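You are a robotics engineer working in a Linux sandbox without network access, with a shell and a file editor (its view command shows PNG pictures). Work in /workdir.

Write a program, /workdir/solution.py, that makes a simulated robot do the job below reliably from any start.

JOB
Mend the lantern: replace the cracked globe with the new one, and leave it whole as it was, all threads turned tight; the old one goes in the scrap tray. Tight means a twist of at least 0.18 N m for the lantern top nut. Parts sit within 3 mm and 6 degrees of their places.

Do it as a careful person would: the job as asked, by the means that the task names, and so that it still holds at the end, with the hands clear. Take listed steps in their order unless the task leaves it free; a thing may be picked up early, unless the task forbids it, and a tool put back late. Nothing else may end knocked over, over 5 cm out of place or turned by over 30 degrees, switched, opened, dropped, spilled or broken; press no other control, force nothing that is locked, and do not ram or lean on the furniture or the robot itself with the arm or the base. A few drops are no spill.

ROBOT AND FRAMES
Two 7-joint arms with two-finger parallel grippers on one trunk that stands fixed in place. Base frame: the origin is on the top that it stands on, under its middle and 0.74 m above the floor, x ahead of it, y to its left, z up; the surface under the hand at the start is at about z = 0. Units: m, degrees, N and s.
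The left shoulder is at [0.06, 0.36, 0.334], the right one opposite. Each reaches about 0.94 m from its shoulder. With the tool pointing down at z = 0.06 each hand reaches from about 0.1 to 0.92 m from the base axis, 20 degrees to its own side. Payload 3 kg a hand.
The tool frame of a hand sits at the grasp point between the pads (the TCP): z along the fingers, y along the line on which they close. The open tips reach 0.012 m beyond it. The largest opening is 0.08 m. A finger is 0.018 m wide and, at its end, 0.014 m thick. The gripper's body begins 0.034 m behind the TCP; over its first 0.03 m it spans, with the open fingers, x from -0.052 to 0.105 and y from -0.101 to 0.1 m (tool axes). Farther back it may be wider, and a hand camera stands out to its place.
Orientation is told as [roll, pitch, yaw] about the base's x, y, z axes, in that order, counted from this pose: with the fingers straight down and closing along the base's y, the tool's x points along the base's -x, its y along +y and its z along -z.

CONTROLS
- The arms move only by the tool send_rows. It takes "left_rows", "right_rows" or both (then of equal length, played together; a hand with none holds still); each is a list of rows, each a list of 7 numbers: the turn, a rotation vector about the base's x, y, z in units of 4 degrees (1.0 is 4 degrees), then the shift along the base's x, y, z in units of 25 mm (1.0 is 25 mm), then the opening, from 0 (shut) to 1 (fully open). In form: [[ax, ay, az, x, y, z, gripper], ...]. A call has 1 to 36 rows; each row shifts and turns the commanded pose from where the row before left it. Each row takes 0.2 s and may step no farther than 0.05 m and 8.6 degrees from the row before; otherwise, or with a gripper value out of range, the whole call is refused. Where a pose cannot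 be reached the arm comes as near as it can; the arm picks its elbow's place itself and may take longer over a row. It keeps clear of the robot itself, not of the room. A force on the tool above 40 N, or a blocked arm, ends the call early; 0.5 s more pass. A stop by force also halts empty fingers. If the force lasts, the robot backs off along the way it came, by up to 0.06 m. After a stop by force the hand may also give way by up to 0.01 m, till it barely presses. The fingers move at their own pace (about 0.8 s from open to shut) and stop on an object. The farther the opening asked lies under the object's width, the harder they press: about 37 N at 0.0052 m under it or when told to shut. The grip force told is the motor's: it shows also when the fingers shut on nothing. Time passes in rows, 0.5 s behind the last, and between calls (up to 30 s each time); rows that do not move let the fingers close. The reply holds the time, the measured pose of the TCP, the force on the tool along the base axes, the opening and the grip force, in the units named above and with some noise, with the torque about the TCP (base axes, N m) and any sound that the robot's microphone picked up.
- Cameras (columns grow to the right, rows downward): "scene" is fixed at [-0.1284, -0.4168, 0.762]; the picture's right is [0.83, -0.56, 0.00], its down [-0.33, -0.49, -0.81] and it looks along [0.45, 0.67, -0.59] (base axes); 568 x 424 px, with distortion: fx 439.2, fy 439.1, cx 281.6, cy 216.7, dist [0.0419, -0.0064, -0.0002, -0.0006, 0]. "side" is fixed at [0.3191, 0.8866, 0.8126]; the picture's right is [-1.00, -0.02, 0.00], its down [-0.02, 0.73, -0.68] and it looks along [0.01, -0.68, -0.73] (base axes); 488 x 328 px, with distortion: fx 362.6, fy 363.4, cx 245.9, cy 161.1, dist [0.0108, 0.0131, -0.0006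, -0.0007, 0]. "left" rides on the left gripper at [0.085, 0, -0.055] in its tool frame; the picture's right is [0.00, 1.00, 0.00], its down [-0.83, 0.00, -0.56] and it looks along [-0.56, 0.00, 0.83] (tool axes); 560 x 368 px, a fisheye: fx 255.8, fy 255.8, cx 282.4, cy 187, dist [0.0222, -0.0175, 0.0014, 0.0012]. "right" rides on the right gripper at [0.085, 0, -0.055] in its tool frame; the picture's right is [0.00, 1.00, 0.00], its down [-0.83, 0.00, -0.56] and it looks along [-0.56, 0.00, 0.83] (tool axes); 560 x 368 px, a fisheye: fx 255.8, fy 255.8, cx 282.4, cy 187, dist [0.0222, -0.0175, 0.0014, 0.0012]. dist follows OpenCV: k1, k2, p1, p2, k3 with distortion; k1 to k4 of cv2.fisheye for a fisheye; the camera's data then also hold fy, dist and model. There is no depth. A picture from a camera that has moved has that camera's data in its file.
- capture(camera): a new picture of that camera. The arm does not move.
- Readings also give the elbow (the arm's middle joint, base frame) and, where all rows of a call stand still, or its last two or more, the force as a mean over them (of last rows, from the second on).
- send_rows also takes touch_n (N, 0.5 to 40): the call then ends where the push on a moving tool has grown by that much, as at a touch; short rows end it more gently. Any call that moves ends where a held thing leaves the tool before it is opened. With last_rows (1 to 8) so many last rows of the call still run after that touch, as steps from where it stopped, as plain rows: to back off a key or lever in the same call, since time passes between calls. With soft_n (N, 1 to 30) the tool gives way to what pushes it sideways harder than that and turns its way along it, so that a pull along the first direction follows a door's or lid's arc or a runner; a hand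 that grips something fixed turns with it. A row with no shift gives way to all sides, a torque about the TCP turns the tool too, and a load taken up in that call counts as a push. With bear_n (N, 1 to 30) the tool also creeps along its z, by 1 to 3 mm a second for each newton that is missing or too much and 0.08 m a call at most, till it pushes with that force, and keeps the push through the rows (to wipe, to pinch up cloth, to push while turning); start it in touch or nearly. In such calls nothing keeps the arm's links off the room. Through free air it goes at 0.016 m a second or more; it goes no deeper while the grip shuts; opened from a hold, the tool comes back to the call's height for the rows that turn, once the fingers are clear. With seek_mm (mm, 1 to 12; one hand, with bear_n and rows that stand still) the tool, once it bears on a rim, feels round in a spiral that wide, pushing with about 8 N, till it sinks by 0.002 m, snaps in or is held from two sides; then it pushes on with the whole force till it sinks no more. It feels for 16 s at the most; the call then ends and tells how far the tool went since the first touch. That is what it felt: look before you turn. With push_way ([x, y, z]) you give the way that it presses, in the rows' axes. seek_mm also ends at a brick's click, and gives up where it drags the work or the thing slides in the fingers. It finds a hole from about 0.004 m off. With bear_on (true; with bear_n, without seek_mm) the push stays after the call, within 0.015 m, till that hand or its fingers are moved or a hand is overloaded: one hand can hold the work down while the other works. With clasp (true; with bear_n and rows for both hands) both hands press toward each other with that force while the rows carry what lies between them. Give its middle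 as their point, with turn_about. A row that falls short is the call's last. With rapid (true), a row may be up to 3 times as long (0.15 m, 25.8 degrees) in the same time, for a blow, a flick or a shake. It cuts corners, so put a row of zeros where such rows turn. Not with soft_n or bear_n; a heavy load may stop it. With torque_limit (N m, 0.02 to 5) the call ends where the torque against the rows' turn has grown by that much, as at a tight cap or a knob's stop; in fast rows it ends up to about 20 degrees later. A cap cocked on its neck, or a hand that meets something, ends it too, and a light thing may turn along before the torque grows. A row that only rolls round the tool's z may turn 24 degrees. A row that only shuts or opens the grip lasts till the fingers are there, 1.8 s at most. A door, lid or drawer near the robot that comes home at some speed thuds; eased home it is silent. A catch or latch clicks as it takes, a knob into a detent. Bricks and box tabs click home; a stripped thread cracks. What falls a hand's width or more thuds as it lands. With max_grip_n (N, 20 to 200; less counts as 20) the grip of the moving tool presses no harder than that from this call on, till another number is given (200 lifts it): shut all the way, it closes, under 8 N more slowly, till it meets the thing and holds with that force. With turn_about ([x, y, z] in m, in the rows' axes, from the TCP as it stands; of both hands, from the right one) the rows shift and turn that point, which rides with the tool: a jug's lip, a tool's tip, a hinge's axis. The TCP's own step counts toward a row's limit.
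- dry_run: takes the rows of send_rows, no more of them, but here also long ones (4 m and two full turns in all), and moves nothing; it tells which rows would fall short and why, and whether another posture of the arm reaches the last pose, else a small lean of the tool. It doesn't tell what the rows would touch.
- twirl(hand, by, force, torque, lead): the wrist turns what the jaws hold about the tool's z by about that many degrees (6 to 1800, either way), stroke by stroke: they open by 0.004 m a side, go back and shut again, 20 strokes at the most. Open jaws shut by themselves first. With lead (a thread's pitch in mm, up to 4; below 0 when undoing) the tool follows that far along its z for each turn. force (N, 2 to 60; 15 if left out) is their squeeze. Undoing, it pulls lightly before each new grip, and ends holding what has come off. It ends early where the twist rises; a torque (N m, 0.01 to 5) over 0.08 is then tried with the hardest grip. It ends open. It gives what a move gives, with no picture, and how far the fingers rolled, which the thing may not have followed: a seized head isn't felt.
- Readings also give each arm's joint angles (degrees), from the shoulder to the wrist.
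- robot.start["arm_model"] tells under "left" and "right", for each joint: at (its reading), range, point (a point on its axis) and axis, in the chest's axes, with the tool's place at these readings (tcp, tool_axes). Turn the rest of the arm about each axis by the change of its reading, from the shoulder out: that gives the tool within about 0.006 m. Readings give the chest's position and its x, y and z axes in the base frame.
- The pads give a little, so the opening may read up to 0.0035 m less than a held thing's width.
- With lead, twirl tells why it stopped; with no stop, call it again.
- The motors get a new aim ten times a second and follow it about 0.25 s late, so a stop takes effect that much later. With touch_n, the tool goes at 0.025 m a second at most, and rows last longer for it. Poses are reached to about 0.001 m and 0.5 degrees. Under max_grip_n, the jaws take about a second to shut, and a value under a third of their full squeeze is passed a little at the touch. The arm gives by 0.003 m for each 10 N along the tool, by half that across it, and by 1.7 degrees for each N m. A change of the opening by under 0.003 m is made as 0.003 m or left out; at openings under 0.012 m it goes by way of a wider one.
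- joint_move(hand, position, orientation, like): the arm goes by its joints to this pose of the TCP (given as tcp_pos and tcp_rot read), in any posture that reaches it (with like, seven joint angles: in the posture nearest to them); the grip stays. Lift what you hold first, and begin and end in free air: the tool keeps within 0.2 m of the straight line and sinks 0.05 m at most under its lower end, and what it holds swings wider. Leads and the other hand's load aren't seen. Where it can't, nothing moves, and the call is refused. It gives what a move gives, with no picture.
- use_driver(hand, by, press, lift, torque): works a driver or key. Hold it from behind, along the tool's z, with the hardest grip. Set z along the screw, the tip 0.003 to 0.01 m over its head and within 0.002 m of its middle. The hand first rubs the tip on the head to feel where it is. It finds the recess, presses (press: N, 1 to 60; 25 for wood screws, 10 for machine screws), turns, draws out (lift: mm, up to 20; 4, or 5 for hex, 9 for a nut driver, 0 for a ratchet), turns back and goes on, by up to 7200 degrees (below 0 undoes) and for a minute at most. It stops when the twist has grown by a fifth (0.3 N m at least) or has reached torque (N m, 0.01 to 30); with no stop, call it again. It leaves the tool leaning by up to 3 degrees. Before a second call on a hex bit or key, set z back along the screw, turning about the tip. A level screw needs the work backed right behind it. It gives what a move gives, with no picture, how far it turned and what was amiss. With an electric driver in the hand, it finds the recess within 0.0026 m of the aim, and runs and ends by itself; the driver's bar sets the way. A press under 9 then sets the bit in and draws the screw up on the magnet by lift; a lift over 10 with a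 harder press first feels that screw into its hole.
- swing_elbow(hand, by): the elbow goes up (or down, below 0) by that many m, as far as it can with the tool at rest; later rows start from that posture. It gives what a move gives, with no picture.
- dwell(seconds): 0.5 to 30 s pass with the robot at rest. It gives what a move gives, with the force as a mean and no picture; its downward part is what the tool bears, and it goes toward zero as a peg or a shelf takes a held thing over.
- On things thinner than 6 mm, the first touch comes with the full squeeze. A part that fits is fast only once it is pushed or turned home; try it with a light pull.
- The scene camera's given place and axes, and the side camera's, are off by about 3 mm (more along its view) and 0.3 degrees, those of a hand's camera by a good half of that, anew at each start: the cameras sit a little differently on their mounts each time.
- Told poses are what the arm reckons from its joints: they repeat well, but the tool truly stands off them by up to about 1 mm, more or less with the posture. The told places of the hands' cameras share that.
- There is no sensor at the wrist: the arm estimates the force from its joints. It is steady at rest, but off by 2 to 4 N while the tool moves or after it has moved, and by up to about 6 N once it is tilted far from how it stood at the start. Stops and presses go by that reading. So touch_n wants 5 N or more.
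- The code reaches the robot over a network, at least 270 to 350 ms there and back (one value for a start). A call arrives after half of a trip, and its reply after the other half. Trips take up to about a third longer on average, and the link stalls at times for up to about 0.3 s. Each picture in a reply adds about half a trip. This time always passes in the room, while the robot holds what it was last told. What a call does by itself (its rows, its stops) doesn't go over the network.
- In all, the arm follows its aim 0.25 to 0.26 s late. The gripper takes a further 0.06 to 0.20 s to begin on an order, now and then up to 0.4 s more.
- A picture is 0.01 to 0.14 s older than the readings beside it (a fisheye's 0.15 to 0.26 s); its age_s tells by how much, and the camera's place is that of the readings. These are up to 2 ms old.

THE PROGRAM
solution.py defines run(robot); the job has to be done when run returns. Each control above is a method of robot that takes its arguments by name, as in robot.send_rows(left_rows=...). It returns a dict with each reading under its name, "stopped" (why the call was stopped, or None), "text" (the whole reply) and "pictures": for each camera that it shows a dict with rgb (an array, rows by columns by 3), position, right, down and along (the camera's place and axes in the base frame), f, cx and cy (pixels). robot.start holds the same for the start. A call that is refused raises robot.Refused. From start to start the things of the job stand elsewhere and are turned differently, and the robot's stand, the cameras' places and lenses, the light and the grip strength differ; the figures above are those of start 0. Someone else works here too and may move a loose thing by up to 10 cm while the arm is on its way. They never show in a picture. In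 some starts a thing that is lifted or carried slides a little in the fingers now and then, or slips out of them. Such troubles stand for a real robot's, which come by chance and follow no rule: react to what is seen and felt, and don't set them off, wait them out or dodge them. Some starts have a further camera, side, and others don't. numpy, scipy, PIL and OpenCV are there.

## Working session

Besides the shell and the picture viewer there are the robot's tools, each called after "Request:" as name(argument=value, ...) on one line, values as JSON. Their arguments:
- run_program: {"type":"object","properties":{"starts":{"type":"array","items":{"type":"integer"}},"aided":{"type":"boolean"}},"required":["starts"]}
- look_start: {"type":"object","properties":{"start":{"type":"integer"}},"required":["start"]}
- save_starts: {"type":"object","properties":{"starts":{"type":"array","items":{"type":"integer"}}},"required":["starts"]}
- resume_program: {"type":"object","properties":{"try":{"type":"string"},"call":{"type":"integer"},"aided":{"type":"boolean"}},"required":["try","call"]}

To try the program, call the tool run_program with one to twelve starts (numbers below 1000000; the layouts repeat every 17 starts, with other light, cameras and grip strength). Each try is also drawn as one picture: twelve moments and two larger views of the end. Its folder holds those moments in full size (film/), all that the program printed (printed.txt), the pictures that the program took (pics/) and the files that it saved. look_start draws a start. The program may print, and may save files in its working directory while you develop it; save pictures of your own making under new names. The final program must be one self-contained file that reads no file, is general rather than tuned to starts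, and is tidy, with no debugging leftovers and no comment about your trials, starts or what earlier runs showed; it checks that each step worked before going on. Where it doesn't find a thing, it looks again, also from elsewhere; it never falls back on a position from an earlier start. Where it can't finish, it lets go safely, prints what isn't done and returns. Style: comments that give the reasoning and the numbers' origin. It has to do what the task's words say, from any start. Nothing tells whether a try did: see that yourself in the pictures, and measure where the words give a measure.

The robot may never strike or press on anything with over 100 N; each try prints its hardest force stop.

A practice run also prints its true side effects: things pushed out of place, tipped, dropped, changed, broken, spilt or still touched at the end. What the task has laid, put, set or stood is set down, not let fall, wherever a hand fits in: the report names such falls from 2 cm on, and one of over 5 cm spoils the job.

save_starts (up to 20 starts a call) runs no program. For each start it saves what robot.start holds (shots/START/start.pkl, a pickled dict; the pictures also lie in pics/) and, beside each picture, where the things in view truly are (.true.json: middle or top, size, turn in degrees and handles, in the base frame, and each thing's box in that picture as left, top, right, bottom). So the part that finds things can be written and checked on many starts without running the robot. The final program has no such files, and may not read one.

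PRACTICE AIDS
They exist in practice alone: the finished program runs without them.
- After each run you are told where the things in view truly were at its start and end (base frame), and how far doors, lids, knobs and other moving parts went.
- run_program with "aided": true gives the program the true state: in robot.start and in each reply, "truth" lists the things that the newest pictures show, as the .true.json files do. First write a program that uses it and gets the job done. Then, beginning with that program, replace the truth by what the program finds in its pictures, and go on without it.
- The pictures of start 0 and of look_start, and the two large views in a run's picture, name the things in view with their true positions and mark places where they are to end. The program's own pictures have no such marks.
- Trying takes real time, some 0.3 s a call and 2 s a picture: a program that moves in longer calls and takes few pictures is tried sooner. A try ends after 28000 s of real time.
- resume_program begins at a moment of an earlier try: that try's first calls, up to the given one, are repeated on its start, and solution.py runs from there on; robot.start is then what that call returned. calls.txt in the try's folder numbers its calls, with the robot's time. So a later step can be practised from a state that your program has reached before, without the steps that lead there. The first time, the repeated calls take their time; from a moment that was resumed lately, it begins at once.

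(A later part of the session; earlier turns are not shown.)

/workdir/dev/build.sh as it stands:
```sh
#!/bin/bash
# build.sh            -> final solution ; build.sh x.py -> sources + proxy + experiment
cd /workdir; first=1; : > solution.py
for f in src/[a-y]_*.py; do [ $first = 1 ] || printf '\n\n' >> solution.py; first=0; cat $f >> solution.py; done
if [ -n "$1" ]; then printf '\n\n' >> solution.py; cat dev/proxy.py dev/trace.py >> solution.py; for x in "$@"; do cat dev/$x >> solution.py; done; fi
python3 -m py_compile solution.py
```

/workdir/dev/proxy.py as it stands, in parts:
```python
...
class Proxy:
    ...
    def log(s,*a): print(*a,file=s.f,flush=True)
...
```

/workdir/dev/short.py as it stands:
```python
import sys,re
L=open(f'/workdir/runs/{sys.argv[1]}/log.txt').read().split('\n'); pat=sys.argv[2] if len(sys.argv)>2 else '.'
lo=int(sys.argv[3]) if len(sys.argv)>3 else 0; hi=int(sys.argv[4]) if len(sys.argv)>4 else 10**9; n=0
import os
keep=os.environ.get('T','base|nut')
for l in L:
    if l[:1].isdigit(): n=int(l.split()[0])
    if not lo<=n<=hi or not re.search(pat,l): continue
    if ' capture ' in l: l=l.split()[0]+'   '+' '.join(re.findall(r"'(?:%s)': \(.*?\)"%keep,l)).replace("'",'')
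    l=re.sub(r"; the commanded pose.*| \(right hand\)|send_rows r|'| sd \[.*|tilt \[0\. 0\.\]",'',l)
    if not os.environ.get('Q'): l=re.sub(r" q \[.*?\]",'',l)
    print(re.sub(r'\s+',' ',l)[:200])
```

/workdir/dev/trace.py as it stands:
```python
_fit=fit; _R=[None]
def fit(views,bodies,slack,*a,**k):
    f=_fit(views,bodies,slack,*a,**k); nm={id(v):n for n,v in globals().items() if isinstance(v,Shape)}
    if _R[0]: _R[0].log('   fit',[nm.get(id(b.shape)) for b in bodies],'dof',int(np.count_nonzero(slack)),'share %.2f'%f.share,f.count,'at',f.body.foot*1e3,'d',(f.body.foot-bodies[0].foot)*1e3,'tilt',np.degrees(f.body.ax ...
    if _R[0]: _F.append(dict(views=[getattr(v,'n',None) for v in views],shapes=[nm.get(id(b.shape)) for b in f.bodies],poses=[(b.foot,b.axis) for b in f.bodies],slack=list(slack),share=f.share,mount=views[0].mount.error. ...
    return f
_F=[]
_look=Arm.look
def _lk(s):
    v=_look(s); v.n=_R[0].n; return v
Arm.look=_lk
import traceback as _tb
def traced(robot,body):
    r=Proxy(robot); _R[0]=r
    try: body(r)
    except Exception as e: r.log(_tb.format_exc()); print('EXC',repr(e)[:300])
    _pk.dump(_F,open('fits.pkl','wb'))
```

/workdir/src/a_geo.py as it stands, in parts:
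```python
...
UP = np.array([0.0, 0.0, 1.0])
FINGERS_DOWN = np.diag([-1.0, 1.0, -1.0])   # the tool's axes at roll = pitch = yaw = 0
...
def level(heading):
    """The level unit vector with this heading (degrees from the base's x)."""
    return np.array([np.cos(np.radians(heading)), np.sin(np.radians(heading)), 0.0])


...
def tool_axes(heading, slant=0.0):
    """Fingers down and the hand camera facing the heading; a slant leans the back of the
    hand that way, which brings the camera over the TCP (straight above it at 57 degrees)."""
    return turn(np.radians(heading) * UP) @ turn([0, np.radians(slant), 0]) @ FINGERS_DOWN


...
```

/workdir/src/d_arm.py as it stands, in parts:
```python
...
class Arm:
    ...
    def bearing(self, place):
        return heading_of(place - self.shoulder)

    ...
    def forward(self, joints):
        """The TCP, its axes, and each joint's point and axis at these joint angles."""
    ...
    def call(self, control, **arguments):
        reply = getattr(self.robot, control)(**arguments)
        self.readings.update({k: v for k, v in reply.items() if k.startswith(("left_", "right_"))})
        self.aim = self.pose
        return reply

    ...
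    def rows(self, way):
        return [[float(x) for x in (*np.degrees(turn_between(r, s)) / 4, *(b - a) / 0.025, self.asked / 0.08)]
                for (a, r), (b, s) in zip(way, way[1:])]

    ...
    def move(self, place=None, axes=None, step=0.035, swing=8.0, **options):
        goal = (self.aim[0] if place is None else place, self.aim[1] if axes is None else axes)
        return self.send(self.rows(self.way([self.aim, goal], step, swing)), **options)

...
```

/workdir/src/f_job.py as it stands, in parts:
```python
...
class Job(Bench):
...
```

```bash
cd /workdir; grep 'MZ\|heard' runs/015_start0/log.txt | cut -c1-260
```

```text
MZ press 0.08 hand -126 z 0.2059 nut 50.0 hood -6.0 base -11.0
MZ -20 0.06 hand -146 z 0.2057 nut 31.0 hood -6.0 base -11.0
MZ -20 -0.06 hand -166 z 0.2057 nut 12.0 hood -6.0 base -11.0
MZ -10 -0.05 hand -176 z 0.2058 nut 2.0 hood -6.0 base -11.0
MZ -8 0.16 hand 176 z 0.2058 nut -6.0 hood -6.0 base -11.0
MZ -6 0.21 hand 170 z 0.2056 nut -12.0 hood -6.0 base -11.0
MZ -6 0.03 hand 164 z 0.2056 nut -18.0 hood -6.0 base -11.0
MZ -6 0.05 hand 158 z 0.2056 nut -23.0 hood -7.0 base -11.0
MZ -6 0.13 hand 152 z 0.2056 nut -28.0 hood -7.0 base -11.0
MZ -8 0.20 hand 144 z 0.2056 nut -35.0 hood -7.0 base -11.0
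MZ -8 0.28 hand 136 z 0.2056 nut -41.0 hood -7.0 base -12.0
MZ -10 0.16 hand 126 z 0.2054 nut -45.0 hood -7.0 base -12.0
MZ -15 0.04 hand 111 z 0.2053 nut -45.0 hood -7.0 base -12.0
MZ -20 0.46 hand 91 z 0.2056 nut -46.0 hood -8.0 base -13.0
MZ -30 0.15 hand 61 z 0.2056 nut -46.0 hood -8.0 base -13.0
MZ -40 0.34 hand 21 z 0.2056 nut -47.0 hood -9.0 base -13.0
MZ -40 0.29 hand -19 z 0.2055 nut -48.0 hood -9.0 base -13.0
MZ 8 -0.10 hand -12 z 0.2054 nut -48.0 hood -9.0 base -13.0
MZ 8 -0.17 hand -4 z 0.2054 nut -47.0 hood -9.0 base -13.0
MZ 15 -0.20 hand 12 z 0.2054 nut -47.0 hood -8.0 base -13.0
MZ 30 -0.19 hand 41 z 0.2054 nut -35.0 hood -8.0 base -13.0
MZ 40 -0.12 hand 64 z 0.2056 nut -8.0 hood -9.0 base -13.0
MZ 40 0.14 hand 69 z 0.2057 nut -5.0 hood -8.0 base -13.0
MZ 40 0.25 hand 109 z 0.2059 nut 35.0 hood -7.0 base -12.0
MZ 40 -0.10 hand 150 z 0.2060 nut 76.0 hood -7.0 base -12.0
MZ 20 0.06 hand 169 z 0.2060 nut 96.0 hood -7.0 base -12.0
MZ 20 -0.05 hand -171 z 0.2060 nut 116.0 hood -7.0 base -12.0
```

```bash
cd /workdir; T='ring|cra|tray|new' python3 dev/short.py 012_start8 . 208 229 | grep -v ' dry'; echo; Q=1 T='new' python3 dev/short.py 012_start4 . 215 240 | cut -c1-170;  echo; Q=1 python3 dev/short.py 012_start11 . 98 240 | cut -c1-170; echo; Q=1 python3 dev/short.py 012_start1 . 176 240 | cut -c1-170
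```

```text
208 t574.5 11 [0.5487, -0.1182, 0.2257] [-0.1, -0.2, 71.6] F [-0.4, -1.3, 0.5] Mz 0.07 w 0.0696 0.1 
210 t577.4 5 [0.5483, -0.1192, 0.0738] [-0.1, -0.2, 71.6] F [0.7, -0.4, 0.5] Mz 0.03 w 0.0696 0.0 
211 new: (269, 61, 112, -145, 0) ring: (550, -119, 11, -83, 0) cra: (319, -211, 39, -80, 0) tray: (320, -210, 15, -90, 0)
 fit [RING] dof 2 share 0.79 222 at [ 550.09 -120.21 0. ] d [ 1.69 -1.07 0. ] 
212 t579.0 1 [0.5501, -0.1203, 0.074] [-0.1, -0.2, 71.6] F [0.0, -0.7, 0.7] Mz 0.0 w 0.0696 0.0 
213 t581.8 10 {touch_n: 8} [0.5503, -0.1204, 0.0241] [-0.1, -0.2, 71.6] F [0.2, -1.4, 1.5] Mz 0.2 w 0.0696 0.0 
214 t583.8 1 {max_grip_n: 200} [0.5503, -0.1205, 0.0243] [-0.1, -0.2, 71.6] F [0.2, -1.6, 1.5] Mz 0.21 w 0.043 33.9 
215 new: (269, 61, 112, -145, 0) ring: (551, -120, 11, -83, 0) cra: (319, -211, 39, -80, 0) tray: (320, -210, 15, -90, 0)
 fit [RING] dof 2 share 0.98 195 at [ 551.07 -120.78 0. ] d [ 0.98 -0.57 0. ] 
 fit [RING] dof 6 share 0.97 195 at [ 551.07 -120.92 0.16] d [-0. -0.14 0.16] tilt [-0.09 0.02]
216 t586.2 5 [0.5504, -0.1206, 0.0546] [-0.1, -0.2, 71.6] F [-0.1, -1.0, -1.2] Mz -0.09 w 0.043 33.9 
218 t589.4 6 [0.55, -0.1197, 0.243] [-0.1, -0.2, 71.6] F [-0.3, -2.7, -0.5] Mz -0.01 w 0.043 33.3 
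220 t592.5 10 [0.2694, 0.0564, 0.2434] [0.2, 0.0, 108.2] F [0.7, 0.4, -0.5] Mz -0.09 w 0.043 34.4 
222 t593.9 1 [0.2699, 0.0562, 0.2436] [0.2, 0.0, 108.1] F [1.0, 0.8, 0.0] Mz -0.07 w 0.043 34.1 
223 new: (269, 61, 112, -145, 0) ring: (270, 57, 230, -47, 0) cra: (319, -211, 39, -80, 0) tray: (320, -210, 15, -90, 0)
 fit [RING] dof 6 share 0.95 195 at [270.06 55.88 219.3 ] d [-0.61 -0.32 -0.16] tilt [0.11 0.23]
 fit [BASE] dof 2 share 0.53 182 at [269.88 56.81 0. ] d [0.63 0.69 0. ] 
224 t595.5 1 [0.269, 0.0566, 0.2428] [-0.2, 0.1, 108.2] F [0.5, -1.9, 0.6] Mz 0.06 w 0.043 34.0 
225 t599.0 36 {touch_n: 6} [0.2693, 0.0568, 0.2219] [-0.3, 0.1, 108.1] F [1.0, -0.4, 1.6] Mz 0.18 w 0.043 33.5 stopped in row 13: the force on the tool changed by as much as was asked
SEAT ring (array([0.27, 0.06, 0.17]), np.float64(0.05659999999654364))
226 t600.4 1 [0.2692, 0.0568, 0.2218] [-0.3, 0.1, 108.1] F [0.9, -0.3, 1.4] Mz 0.18 w 0.0679 0.1 heard: thud
227 t602.6 7 [0.2692, 0.0561, 0.2818] [-0.3, 0.1, 108.1] F [0.3, -1.0, -0.4] Mz -0.02 w 0.0679 0.1 
228 new: (269, 62, 112, -145, 0) ring: (336, -204, 15, 159, 0) cra: (297, -253, 39, -96, 0) tray: (324, -210, 15, -93, 0)
 fit [BASE, RING] dof 2 share 0.42 259 at [269.73 55.51 0. ] d [-0.15 -1.3 0. ] 
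 fit [RING] dof 2 share 0.44 171 at [270.35 55.33 141. ] d [ 0.47 -1.48 0. ] 

215 t588.2 swing_elbow r 0 {by: 0.2} [0.2185, 0.2351, 0.1581] [-0.1, 15.1, 29.8] F [-0.6, 1.4, -0.1] Mz 0.15 w 0.08 0.1 q [40, 35, 37, 102, -11, 60, 51] right hand out of
216 dry every row is in reach
217 t590.7 6 [0.2197, 0.2348, 0.1585] [0.0, 44.9, 45.1] F [-1.1, 0.5, 0.0] Mz -0.13 w 0.08 0.1 q [47, 58, 37, 65, -7, 103, 36] 
218 t592.3 swing_elbow r 0 {by: 0.2} [0.2197, 0.235, 0.1583] [-0.1, 44.9, 45.0] F [-0.4, 1.0, -0.2] Mz -0.1 w 0.08 0.1 q [58, 54, 17, 65, 6, 103, 28] right hand out of re
219 dry every row is in reach
220 t594.0 2 [0.2192, 0.2352, 0.1083] [-0.1, 45.0, 45.0] F [-1.2, 1.5, 0.2] Mz -0.01 w 0.08 0.0 q [59, 58, 17, 65, 5, 99, 27] 
221 new: (216, 234, 35, -162, 0)
 fit [NEW_GLOBE] dof 2 share 1.00 82 at [216.7 236.04 0. ] d [-2.55 0.72 0. ] 
222 t595.7 1 [0.217, 0.2361, 0.1078] [-0.1, 44.9, 45.0] F [-0.8, 0.4, 0.1] Mz -0.01 w 0.08 0.0 q [59, 58, 17, 65, 5, 99, 27] 
223 t598.6 10 {touch_n: 8} [0.2164, 0.2365, 0.0582] [-0.1, 44.9, 45.0] F [-0.3, 2.3, 0.2] Mz 0.24 w 0.08 0.1 q [60, 63, 16, 63, 5, 96, 26] 
224 t600.9 1 {max_grip_n: 20} [0.2165, 0.2364, 0.0583] [-0.1, 44.9, 45.0] F [-0.3, 2.2, 0.1] Mz 0.21 w 0.0555 17.6 q [60, 63, 16, 63, 5, 96, 26] 
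225 new: (215, 235, 35, -162, 0)
 fit [NEW_GLOBE] dof 2 share 0.68 82 at [215.6 236.78 0. ] d [-1.1 0.74 0. ] 
 fit [NEW_GLOBE] dof 6 share 0.98 84 at [214.62 235.83 1.03] d [-0.97 -0.95 1.03] tilt [0.82 1. ]
226 t603.6 6 [0.2171, 0.2363, 0.0874] [-0.1, 44.9, 45.0] F [-1.2, 1.7, -0.8] Mz -0.06 w 0.0555 16.9 q [60, 59, 15, 64, 6, 98, 26] 
227 dry right hand would fall short: row 7, 8 (row 7: the arm would meet the other arm; short by 0.015 m and 0.0 degrees; another posture of the arm reaches the last pose
228 dry right hand would fall short: row 7, 8 (row 7: the arm would meet the other arm; short by 0.015 m and 0.0 degrees; another posture of the arm reaches the last pose
229 dry right hand would fall short: row 7, 8 (row 7: the arm would meet the other arm; short by 0.015 m and 0.0 degrees; another posture of the arm reaches the last pose
230 dry right hand would fall short: row 7, 8 (row 7: the arm would meet the other arm; short by 0.015 m and 0.0 degrees; another posture of the arm reaches the last pose
231 dry right hand would fall short: row 7, 8 (row 7: the arm would meet the other arm; short by 0.015 m and 0.0 degrees; another posture of the arm reaches the last pose
232 dry right hand would fall short: row 7, 8 (row 7: the arm would meet the other arm; short by 0.015 m and 0.0 degrees; another posture of the arm reaches the last pose
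Traceback (most recent call last):
 File "solution.py", line 1075, in traced
 try: body(r)
 ~~~~^^^
 File "solution.py", line 1085, in body
 (j.pick(n) if n!=new globe else j.pick_new_globe()); r.log(SEAT,n,j.seat()); j.let_go(0.09 if globe in n else 0.06); j.stack.append(n); j.set_lantern(j.lantern); v=j.loo
 ~~~~~~^^
 File "solution.py", line 1021, in seat
 place = self.bring(self.lantern + part.seat * UP, ROD_TOP + 0.022 - part.seat, ["base", *self.stack])
 File "solution.py", line 951, in bring
 axes = self.hover(foot + part.grip * UP, [self.slant], rise, arm.opening, ignore, twists)
 File "solution.py", line 804, in hover
 raise NoWay(f"no clear way to {np.round(place, 2)}")
<run_path>.NoWay: no clear way to [0.28 0.12 0.14]

98 t289.7 6 [0.2156, 0.182, 0.0435] [0.0, 0.3, -106.3] F [-0.8, 1.2, 1.8] Mz 0.05 w 0.0252 40.9 q [44, 36, 28, 121, -33, 30, -157] 
99 base: (377, 183, 99, -46, 0) nut: (215, 181, 36, -157, 0)
 fit [NUT] dof 6 share 0.83 86 at [213.79 176.96 28.16] d [ 0.36 -0.99 -0.43] tilt [0.55 2.63]
100 t291.2 1 [0.2178, 0.1835, 0.0433] [0.0, 0.3, -106.3] F [-1.2, 1.1, 1.8] Mz -0.04 w 0.0252 40.7 q [44, 36, 28, 121, -33, 30, -157] 
101 t295.6 18 {touch_n: 6} [0.2185, 0.1845, 0.0141] [0.0, 0.3, -106.3] F [-0.5, -1.3, 1.6] Mz -0.01 w 0.0252 40.6 q [46, 40, 25, 119, -36, 28, -155] stopped in row 18: th
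102 t297.0 1 [0.2182, 0.1841, 0.0141] [0.0, 0.3, -106.3] F [-0.5, -0.7, 0.9] Mz 0.07 w 0.049 0.0 q [46, 40, 25, 119, -36, 28, -155] 
103 t298.8 5 [0.2174, 0.1837, 0.0643] [0.0, 0.3, -106.3] F [0.1, -1.5, -0.5] Mz -0.02 w 0.049 0.1 q [42, 34, 30, 122, -32, 32, -158] 
104 dry right hand would fall short: row 5 (row 5: the arm would meet the other arm; short by 0.022 m and 0.0 degrees; no clear posture reaches the last pose from here; i
105 dry right hand would fall short: row 5 (row 5: the arm would meet the other arm; short by 0.022 m and 0.0 degrees; no clear posture reaches the last pose from here; i
106 dry right hand would fall short: row 5 (row 5: the arm would meet the other arm; short by 0.022 m and 0.0 degrees; no clear posture reaches the last pose from here; i
107 dry right hand would fall short: row 5 (row 5: the arm would meet the other arm; short by 0.022 m and 0.0 degrees; no clear posture reaches the last pose from here; i
108 dry right hand would fall short: row 5 (row 5: the arm would meet the other arm; short by 0.022 m and 0.0 degrees; no clear posture reaches the last pose from here; i
109 dry right hand would fall short: row 5 (row 5: the arm would meet the other arm; short by 0.022 m and 0.0 degrees; no clear posture reaches the last pose from here; i
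Traceback (most recent call last):
 File "solution.py", line 1075, in traced
 try: body(r)
 ~~~~^^^
 File "solution.py", line 1082, in body
 for n in(hood,ring): j.pick(n); j.put_aside()
 ~~~~~~^^^
 File "solution.py", line 942, in pick
 self.reach_for(name, slants=slants)
 ~~~~~~~~~~~~~~^^^^^^^^^^^^^^^^^^^^^
 File "solution.py", line 927, in reach_for
 axes = self.hover(grip, slants or [part.slant], rise, opening, ignore, twists)
 File "solution.py", line 804, in hover
 raise NoWay(f"no clear way to {np.round(place, 2)}")
<run_path>.NoWay: no clear way to [0.38 0.18 0.19]

176 dry right hand would fall short: row 11 (row 11: the arm would meet the other arm; short by 0.029 m and 6.0 degrees; no clear posture reaches the last pose from here)
177 dry every row is in reach
178 dry every row is in reach
179 t526.9 14 [0.1644, 0.0905, 0.3372] [0.1, 3.0, 129.0] F [0.0, -1.7, -0.8] Mz -0.06 w 0.0795 0.1 q [60, -14, 17, 133, 2, 63, -54] 
180 dry right hand would fall short: row 6 (row 6: the arm would meet the other arm; short by 0.019 m and 6.0 degrees; no clear posture reaches the last pose from here)
181 dry every row is in reach
182 dry right hand would fall short: row 5 (row 5: the arm would meet the other arm; short by 0.012 m and 2.0 degrees; no clear posture reaches the last pose from here)
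183 dry every row is in reach
184 t529.9 4 [0.1647, 0.0901, 0.4628] [0.1, 2.8, 128.9] F [-0.3, -0.5, -2.0] Mz -0.02 w 0.0795 0.1 q [62, -17, 14, 117, 2, 82, -54] 
185 dry every row is in reach
186 t533.9 14 [0.1352, 0.162, 0.4623] [-0.1, 21.2, 38.9] F [0.3, 0.6, -2.5] Mz -0.13 w 0.0795 0.0 q [57, 5, 21, 92, 11, 100, 39] 
187 dry every row is in reach
188 t536.4 7 [0.1212, 0.1974, 0.4626] [-0.2, 29.9, -6.1] F [0.1, 0.8, -2.2] Mz -0.03 w 0.0795 0.0 q [55, 2, 19, 100, 29, 85, 76] 
189 dry right hand would fall short: row 2, 3, 4, 5, 6, 7, 8, 9, 10, 11, 12, 13 (row 2: the arm would meet the other arm; short by 0.027 m and 0.0 degrees; no clear postu
Traceback (most recent call last):
 File "solution.py", line 1027, in pick_new_globe
 self.pick("new globe")
 ~~~~~~~~~^^^^^^^^^^^^^
 File "solution.py", line 942, in pick
 self.reach_for(name, slants=slants)
 ~~~~~~~~~~~~~~^^^^^^^^^^^^^^^^^^^^^
 File "solution.py", line 927, in reach_for
 axes = self.hover(grip, slants or [part.slant], rise, opening, ignore, twists)
 File "solution.py", line 804, in hover
 raise NoWay(f"no clear way to {np.round(place, 2)}")
<run_path>.NoWay: no clear way to [0.12 0.2 0.06]
During handling of the above exception, another exception occurred:
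Traceback (most recent call last):
 File "solution.py", line 1075, in traced
 try: body(r)
 ~~~~^^^
 File "solution.py", line 1085, in body
 (j.pick(n) if n!=new globe else j.pick_new_globe()); r.log(SEAT,n,j.seat()); j.let_go(0.09 if globe in n else 0.06); j.stack.append(n); j.set_lantern(j.lantern); v=j.loo
 ~~~~~~~~~~~~~~~~^^
 File "solution.py", line 1029, in pick_new_globe
 self.pick("new globe", [0, 15, 30, -15])
 ~~~~~~~~~^^^^^^^^^^^^^^^^^^^^^^^^^^^^^^^
 File "solution.py", line 942, in pick
 self.reach_for(name, slants=slants)
 ~~~~~~~~~~~~~~^^^^^^^^^^^^^^^^^^^^^
 File "solution.py", line 927, in reach_for
 axes = self.hover(grip, slants or [part.slant], rise, opening, ignore, twists)
 File "solution.py", line 804, in hover
 raise NoWay(f"no clear way to {np.round(place, 2)}")
<run_path>.NoWay: no clear way to [0.12 0.2 0.06]
```

View /workdir/runs/012_start8/film.png

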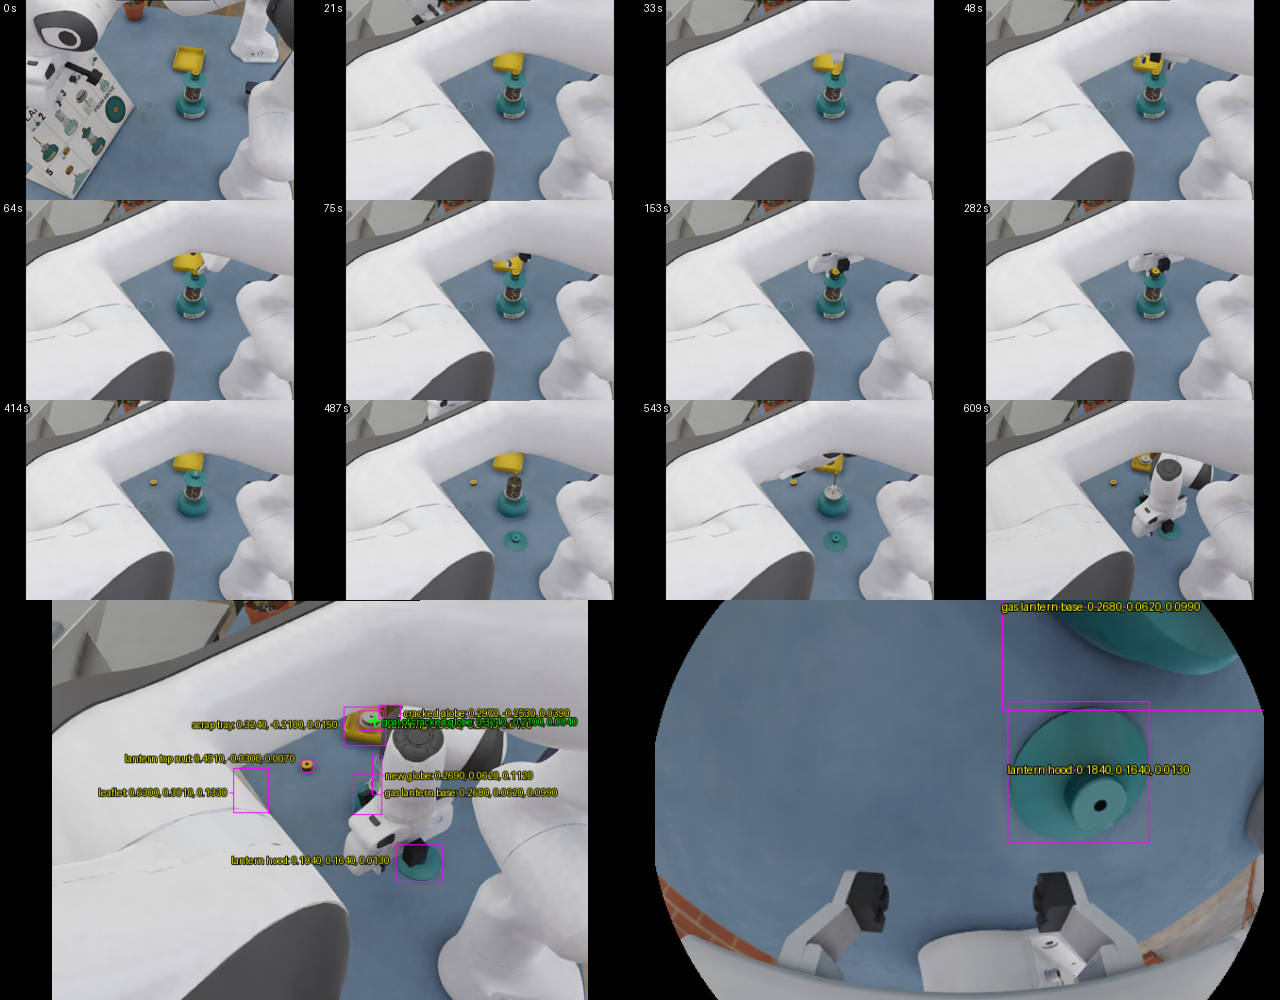

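```bash
cd /workdir; cat > dev/e12.py <<'E'
import re
def run(robot):
    def body(r):
        j=Job(r); a=j.arm; l=j.other
        a.move(np.array([0.40,-0.05,0.36]),tool_axes(45))
        for b,q2,q4 in [(53,0,110),(90,0,40),(120,0,30),(120,20,30)]:
            q=np.radians([-b,q2,0,q4,0,180-q2-q4,0]); p,R,_,_=l.forward(q)
            rep=l.call('joint_move',hand='left',position=list(p),orientation=list(Rotation.from_matrix(R@FINGERS_DOWN).as_euler('xyz',degrees=True)),like=list(np.degrees(q)))
            r.log('PARK',b,q2,q4,p,np.degrees(l.joints))
            for d in(-20,-45,-70):
              for tw,sl in((0,0),(90,0),(-90,0),(90,45),(-90,45)):
                out=[]
                for z in(0.06,0.13,0.2,0.27,0.34):
                    P=lambda s:l.shoulder*[1,1,0]+s*level(d)+z*UP
                    R=tool_axes(a.bearing(P(0.2))+tw,sl)
                    way=a.way([a.aim,(P(0.40),R)],0.2,40); n=len(way)-1
                    way+=[(P(s),R) for s in np.arange(0.39,0.11,-0.01)]
                    t=robot.dry_run(right_rows=a.rows(way))['text']; m=re.search(r'short: row (\d+)',t)
                    s=0.40-0.01*(int(m.group(1))-n) if m else 0.11
                    out.append(round(s*100)); _D.append((np.degrees(l.joints),P(s),R,t[:160]))
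                r.log('  dir',d,'tw',tw,'sl',sl,out)
        _pk.dump(_D,open('probe.pkl','wb'))
    traced(robot,body)
_D=[]
E
dev/build.sh e12.py
```

```text
(no output)
```

Request:
run_program(starts=[0], aided=true)

```text
start 0: the program ran to its end; ended at 117 s after 305 calls; force stops 0; side effects: none; picture: runs/016_start0/film.png
truly, at the start (base frame, m): gas lantern base middle [0.329, 0.187, 0.099], turned -11.0 degrees; new globe middle [0.209, 0.178, 0.035], turned -62.0 degrees; lantern hood middle [0.329, 0.187, 0.174], turned -11.0 degrees; lantern top nut middle [0.329, 0.187, 0.193], turned -11.0 degrees; cracked globe middle [0.329, 0.187, 0.112], turned -11.0 degrees; scrap tray top [0.27, -0.06, 0.004], turned -90.0 degrees; leaflet middle [0.567, 0.426, 0.133], turned -78.0 degrees
truly, at the end (base frame, m): gas lantern base middle [0.329, 0.187, 0.099], turned -11.0 degrees; new globe middle [0.209, 0.178, 0.035], turned -62.0 degrees; lantern hood middle [0.329, 0.187, 0.174], turned -11.0 degrees; lantern top nut middle [0.329, 0.187, 0.193], turned -11.0 degrees; cracked globe middle [0.329, 0.187, 0.112], turned -11.0 degrees; scrap tray top [0.27, -0.06, 0.004], turned -90.0 degrees; scrap tray middle [0.27, -0.06, 0.015], turned -90.0 degrees
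```

```bash
cd /workdir; d=$(ls -d runs/* | tail -1); echo $d; grep 'PARK\|dir\|EXC\|Error' $d/log.txt | awk '/PARK/{print; next}{printf "%s%s", $0, (++n%3==0?"\n":" |")}' | tr -d ',' | cut -c1-200
```

```text
runs/016_start0
PARK 53 0 110 [0.4  0.81 0.39] [-48.7   0.   -4.1 110.   -0.3  69.9   0.2]
  dir -20 tw 0 sl 0 [20 18 23 24 24] |  dir -20 tw 90 sl 0 [17 19 19 19 19] |  dir -20 tw -90 sl 0 [20 19 19 25 23]
  dir -20 tw 90 sl 45 [27 35 36 32 28] |  dir -20 tw -90 sl 45 [11 11 16 17 15] |  dir -45 tw 0 sl 0 [18 19 19 22 21]
  dir -45 tw 90 sl 0 [18 19 20 20 19] |  dir -45 tw -90 sl 0 [19 19 19 22 20] |  dir -45 tw 90 sl 45 [24 24 28 28 26]
  dir -45 tw -90 sl 45 [13 13 17 18 18] |  dir -70 tw 0 sl 0 [15 17 17 18 17] |  dir -70 tw 90 sl 0 [19 17 21 23 22]
  dir -70 tw -90 sl 0 [19 17 21 23 22] |  dir -70 tw 90 sl 45 [40 30 18 28 27] |  dir -70 tw -90 sl 45 [16 15 12 20 20]
PARK 90 0 40 [0.06 0.71 0.79] [-64.2  -0.6 -25.1  40.8  -0.4 139.5   0.1]
  dir -20 tw 0 sl 0 [20 19 24 25 24] |  dir -20 tw 90 sl 0 [18 19 19 20 19] |  dir -20 tw -90 sl 0 [20 19 19 25 23]
  dir -20 tw 90 sl 45 [27 35 36 32 28] |  dir -20 tw -90 sl 45 [11 11 17 18 15] |  dir -45 tw 0 sl 0 [18 18 18 20 19]
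  dir -45 tw 90 sl 0 [17 18 20 20 19] |  dir -45 tw -90 sl 0 [19 18 18 19 19] |  dir -45 tw 90 sl 45 [24 21 25 28 26]
  dir -45 tw -90 sl 45 [13 13 16 17 18] |  dir -70 tw 0 sl 0 [15 15 15 16 16] |  dir -70 tw 90 sl 0 [19 16 20 21 21]
  dir -70 tw -90 sl 0 [19 16 20 22 21] |  dir -70 tw 90 sl 45 [40 30 17 28 27] |  dir -70 tw -90 sl 45 [16 15 11 19 20]
PARK 120 0 30 [-0.09  0.61  0.82] [-77.2  -1.  -40.8  31.3  -1.4 149.3   0.6]
  dir -20 tw 0 sl 0 [20 20 23 25 24] |  dir -20 tw 90 sl 0 [18 19 19 20 19] |  dir -20 tw -90 sl 0 [20 19 19 25 23]
  dir -20 tw 90 sl 45 [27 35 36 32 28] |  dir -20 tw -90 sl 45 [11 12 17 18 16] |  dir -45 tw 0 sl 0 [18 17 17 17 17]
  dir -45 tw 90 sl 0 [16 17 20 20 19] |  dir -45 tw -90 sl 0 [19 17 17 19 19] |  dir -45 tw 90 sl 45 [24 20 23 27 24]
  dir -45 tw -90 sl 45 [13 13 14 15 17] |  dir -70 tw 0 sl 0 [15 13 13 14 14] |  dir -70 tw 90 sl 0 [19 16 18 19 19]
  dir -70 tw -90 sl 0 [19 16 19 20 19] |  dir -70 tw 90 sl 45 [40 30 17 28 27] |  dir -70 tw -90 sl 45 [16 15 11 18 18]
PARK 120 20 30 [-0.2   0.81  0.71] [-113.    18.5  -12.5   33.3    5.   128.6   -1.7]
  dir -20 tw 0 sl 0 [20 16 18 20 19] |  dir -20 tw 90 sl 0 [15 14 15 16 15] |  dir -20 tw -90 sl 0 [20 17 15 20 18]
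  dir -20 tw 90 sl 45 [27 30 31 26 22] |  dir -20 tw -90 sl 45 [11 11 12 13 14] |  dir -45 tw 0 sl 0 [18 15 15 15 12]
  dir -45 tw 90 sl 0 [15 13 15 16 15] |  dir -45 tw -90 sl 0 [19 15 14 15 15] |  dir -45 tw 90 sl 45 [24 23 22 21 19]
  dir -45 tw -90 sl 45 [13 13 11 11 12] |  dir -70 tw 0 sl 0 [15 12 13 13 11] |  dir -70 tw 90 sl 0 [19 16 15 16 15]
  dir -70 tw -90 sl 0 [19 16 15 16 15] |  dir -70 tw 90 sl 45 [40 30 18 28 27] |  dir -70 tw -90 sl 45 [16 15 12 13 13]
```

```bash
cd /workdir && ls -la . src dev && wc -l src/*.py && cat dev/build.sh && cat src/a_geo.py
```

```text
.:
total 92
drwxr-xr-x  9 agent agent  4096 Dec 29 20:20 .
drwxr-xr-x 22 root  root   4096 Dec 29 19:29 ..
drwxr-xr-x  2 agent agent  4096 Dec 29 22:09 __pycache__
drwxr-xr-x  2 agent agent  4096 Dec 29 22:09 dev
drwxr-xr-x  2 agent agent  4096 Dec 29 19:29 pics
drwxr-xr-x 36 agent agent  4096 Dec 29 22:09 runs
drwxr-xr-x 19 agent agent  4096 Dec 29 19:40 shots
-rw-r--r--  1 agent agent 54926 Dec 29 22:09 solution.py
drwxr-xr-x  2 agent agent  4096 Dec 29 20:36 src
drwxr-xr-x  3 agent agent  4096 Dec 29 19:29 start0

dev:
total 7384
drwxr-xr-x 2 agent agent    4096 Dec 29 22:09 .
drwxr-xr-x 9 agent agent    4096 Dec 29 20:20 ..
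-rw-r--r-- 1 agent agent  386965 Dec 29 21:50 a.png
-rw-r--r-- 1 agent agent    1489 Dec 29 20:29 armmodel.py
-rw-r--r-- 1 agent agent  809388 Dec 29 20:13 b.png
-rwxr-xr-x 1 agent agent     436 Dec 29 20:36 build.sh
-rw-r--r-- 1 agent agent    1610 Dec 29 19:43 cam.py
-rw-r--r-- 1 agent agent    1297 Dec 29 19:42 e1.py
-rw-r--r-- 1 agent agent    1239 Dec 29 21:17 e10.py
-rw-r--r-- 1 agent agent     761 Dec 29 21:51 e11.py
-rw-r--r-- 1 agent agent    1350 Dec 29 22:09 e12.py
-rw-r--r-- 1 agent agent    1200 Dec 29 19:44 e2.py
-rw-r--r-- 1 agent agent     894 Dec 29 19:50 e3.py
-rw-r--r-- 1 agent agent    1918 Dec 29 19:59 e4.py
-rw-r--r-- 1 agent agent    1784 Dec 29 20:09 e5.py
-rw-r--r-- 1 agent agent     824 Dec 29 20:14 e6.py
-rw-r--r-- 1 agent agent     802 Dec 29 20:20 e7.py
-rw-r--r-- 1 agent agent    1623 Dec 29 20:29 e8.py
-rw-r--r-- 1 agent agent    3112 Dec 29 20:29 e8x.py
-rw-r--r-- 1 agent agent     862 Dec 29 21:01 e9.py
-rw-r--r-- 1 agent agent    1537 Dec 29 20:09 kin.py
-rw-r--r-- 1 agent agent    3172 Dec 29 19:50 lib0.py
-rw-r--r-- 1 agent agent 3202979 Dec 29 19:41 m1.png
-rw-r--r-- 1 agent agent 3023412 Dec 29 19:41 m2.png
-rw-r--r-- 1 agent agent     970 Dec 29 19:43 mont.py
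-rw-r--r-- 1 agent agent     538 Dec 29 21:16 moves.py
-rw-r--r-- 1 agent agent     431 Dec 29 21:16 nutlog.py
-rw-r--r-- 1 agent agent    2058 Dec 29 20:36 proxy.py
-rw-r--r-- 1 agent agent     696 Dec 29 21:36 short.py
-rw-r--r-- 1 agent agent     146 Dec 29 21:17 st.py
-rw-r--r-- 1 agent agent     729 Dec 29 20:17 t1.py
-rw-r--r-- 1 agent agent    1322 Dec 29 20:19 t2.py
-rw-r--r-- 1 agent agent     645 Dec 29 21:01 t3.py
-rw-r--r-- 1 agent agent     490 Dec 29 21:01 t4.py
-rw-r--r-- 1 agent agent    1021 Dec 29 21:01 trace.py
-rw-r--r-- 1 agent agent    2890 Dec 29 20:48 use.py

src:
total 68
drwxr-xr-x 2 agent agent  4096 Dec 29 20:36 .
drwxr-xr-x 9 agent agent  4096 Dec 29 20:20 ..
-rw-r--r-- 1 agent agent  5541 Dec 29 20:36 a_geo.py
-rw-r--r-- 1 agent agent 11434 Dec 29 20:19 b_vision.py
-rw-r--r-- 1 agent agent  8121 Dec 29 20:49 c_search.py
-rw-r--r-- 1 agent agent  9040 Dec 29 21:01 d_arm.py
-rw-r--r-- 1 agent agent  7341 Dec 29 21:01 e_bench.py
-rw-r--r-- 1 agent agent  9008 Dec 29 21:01 f_job.py
  140 src/a_geo.py
  218 src/b_vision.py
  151 src/c_search.py
  175 src/d_arm.py
  137 src/e_bench.py
  200 src/f_job.py
 1021 total
#!/bin/bash
# build.sh            -> final solution ; build.sh x.py -> sources + proxy + experiment
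cd /workdir; first=1; : > solution.py
for f in src/[a-y]_*.py; do [ $first = 1 ] || printf '\n\n' >> solution.py; first=0; cat $f >> solution.py; done
if [ -n "$1" ]; then printf '\n\n' >> solution.py; cat dev/proxy.py dev/trace.py >> solution.py; for x in "$@"; do cat dev/$x >> solution.py; done; fi
python3 -m py_compile solution.py
import cv2
import numpy as np
from scipy import ndimage
from scipy.spatial.transform import Rotation

MM = 0.001
UP = np.array([0.0, 0.0, 1.0])
FINGERS_DOWN = np.diag([-1.0, 1.0, -1.0])   # the tool's axes at roll = pitch = yaw = 0


def turn(vector):
    """The rotation matrix of a rotation vector (radians)."""
    return cv2.Rodrigues(np.asarray(vector, float))[0]


def turn_between(start, end):
    """The rotation vector (radians, base axes) that takes one set of axes to another."""
    return Rotation.from_matrix(end @ start.T).as_rotvec()


def unit(vector):
    return vector / max(np.linalg.norm(vector), 1e-12)


def level(heading):
    """The level unit vector with this heading (degrees from the base's x)."""
    return np.array([np.cos(np.radians(heading)), np.sin(np.radians(heading)), 0.0])


def heading_of(vector):
    return np.degrees(np.arctan2(vector[1], vector[0]))


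def degrees_between(a, b):
    return np.degrees(np.arccos(np.clip(unit(a) @ unit(b), -1, 1)))


def tool_axes(heading, slant=0.0):
    """Fingers down and the hand camera facing the heading; a slant leans the back of the
    hand that way, which brings the camera over the TCP (straight above it at 57 degrees)."""
    return turn(np.radians(heading) * UP) @ turn([0, np.radians(slant), 0]) @ FINGERS_DOWN


def axes_along(axis):
    """Any right-handed axes whose z is the given one."""
    x = unit(np.cross([0.0, 1.0, 0.0] if abs(axis[1]) < 0.9 else UP, axis))
    return np.column_stack([x, np.cross(axis, x), axis])


class Shape:
    """A solid of revolution. Sizes are given in mm as (radius, height over its foot).

    outline: its outer profile, bottom to top.  rims: circles that show as sharp edges.
    walls: (radius, from, to) of cylinders whose outline shows.  lines: circles that show
    as a thin pale line (the end of a glass tube).  bore: the radius of a hollow middle.
    """

    def __init__(self, outline, rims=(), walls=(), lines=(), bore=0.0, clear=False):
        self.r, self.z = np.array(outline, float).T * MM
        self.z = self.z + 1e-7 * np.arange(len(self.z))   # np.interp wants rising heights
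        self.rims, self.walls, self.lines = (np.array(x, float) * MM for x in (rims, walls, lines))
        self.bore, self.clear = bore * MM, clear
        self.radius, self.height = self.r.max(), self.z[-1]

    def radius_at(self, z):
        return np.interp(z, self.z, self.r, left=-1.0, right=-1.0)


class Body:
    """A shape at a place: the middle of its foot, and its axis."""

    def __init__(self, shape, foot, axis=UP):
        self.shape, self.foot, self.axis = shape, np.array(foot, float), unit(np.array(axis, float))

    def at(self, height):
        return self.foot + height * self.axis

    @property
    def middle(self):
        return self.at(self.shape.height / 2)

    @property
    def lean(self):
        return degrees_between(self.axis, UP)

    def seen_from(self, origin, axes):
        return Body(self.shape, axes.T @ (self.foot - origin), axes.T @ self.axis)

    def carried_to(self, origin, axes):
        return Body(self.shape, origin + axes @ self.foot, axes @ self.axis)

    def cylindrical(self, points):
        offset = points - self.foot
        z = offset @ self.axis
        return np.sqrt(np.maximum((offset * offset).sum(-1) - z * z, 0)), z

    def gap(self, points):
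        """The distance from these points to the body's outer hull; 0 inside it."""
        r, z = self.cylindrical(points)
        heights = np.union1d(self.shape.z, np.arange(0, self.shape.height, 3 * MM))
        beside = np.maximum(r[..., None] - self.shape.radius_at(heights), 0)
        return np.hypot(beside, z[..., None] - heights).min(-1)

    def hull(self):
        """Points round the body's outer profile."""
        a = np.linspace(0, 2 * np.pi, 10, False)
        rings = [np.column_stack([r * np.cos(a), r * np.sin(a), 0 * a + z]) for r, z in zip(self.shape.r, self.shape.z)]
        return self.foot + np.concatenate(rings) @ axes_along(self.axis).T


NUT = Shape([(13, 0), (13, 13)], rims=[(13, 0), (12.7, 13), (4.5, 13)], walls=[(13, 1, 12)])
HOOD = Shape([(44, 0), (44, 2), (16, 12), (16, 25)], rims=[(44, 2), (16, 25), (3.6, 25)],
             walls=[(16, 13, 24)])
RING = Shape([(24.5, 0), (24.5, 6), (29, 6), (29, 9), (22, 9), (22, 21)],
             rims=[(29, 9), (29, 6), (22, 21), (3.6, 21)], walls=[(22, 10, 20)])
NEW_GLOBE = Shape([(28, 0), (28, 70)], lines=[(26.8, 70)], bore=25.5, clear=True)
OLD_GLOBE = Shape([(28, 0), (28, 70)], rims=[(28, 70)], walls=[(28, 8, 68)], bore=25.5)
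BASE = Shape([(60, 0), (60, 35), (45, 50), (13, 56), (13, 73), (35, 73), (35, 83), (3, 83), (3, 197)],
             rims=[(35, 83), (30, 83)], walls=[(3, 125, 195)])
TRAY = Shape([(100, 0), (100, 30)], clear=True)   # the circle round it; it hides nothing


class Part:
    """A part of the lantern: its shape, the height of its foot in the whole lantern, and how
    it is held: the TCP's height over its foot and its width there (mm), and the hand's slant."""

    def __init__(self, shape, seat, grip, width, slant=0.0, force=200):
        self.shape, self.seat, self.grip, self.width = shape, seat * MM, grip * MM, width * MM
        self.slant, self.force = slant, force


PARTS = {
    "nut": Part(NUT, 187, 13.7, 25),
    "hood": Part(HOOD, 162, 25.7, 32),
    "ring": Part(RING, 141, 24.5, 44),
    "old globe": Part(OLD_GLOBE, 77, 58, 56, slant=45, force=20),
    "new globe": Part(NEW_GLOBE, 77, 58, 56, slant=45, force=20),
}
ROD_TOP = BASE.height
TRAY_FLOOR = 4 * MM
```

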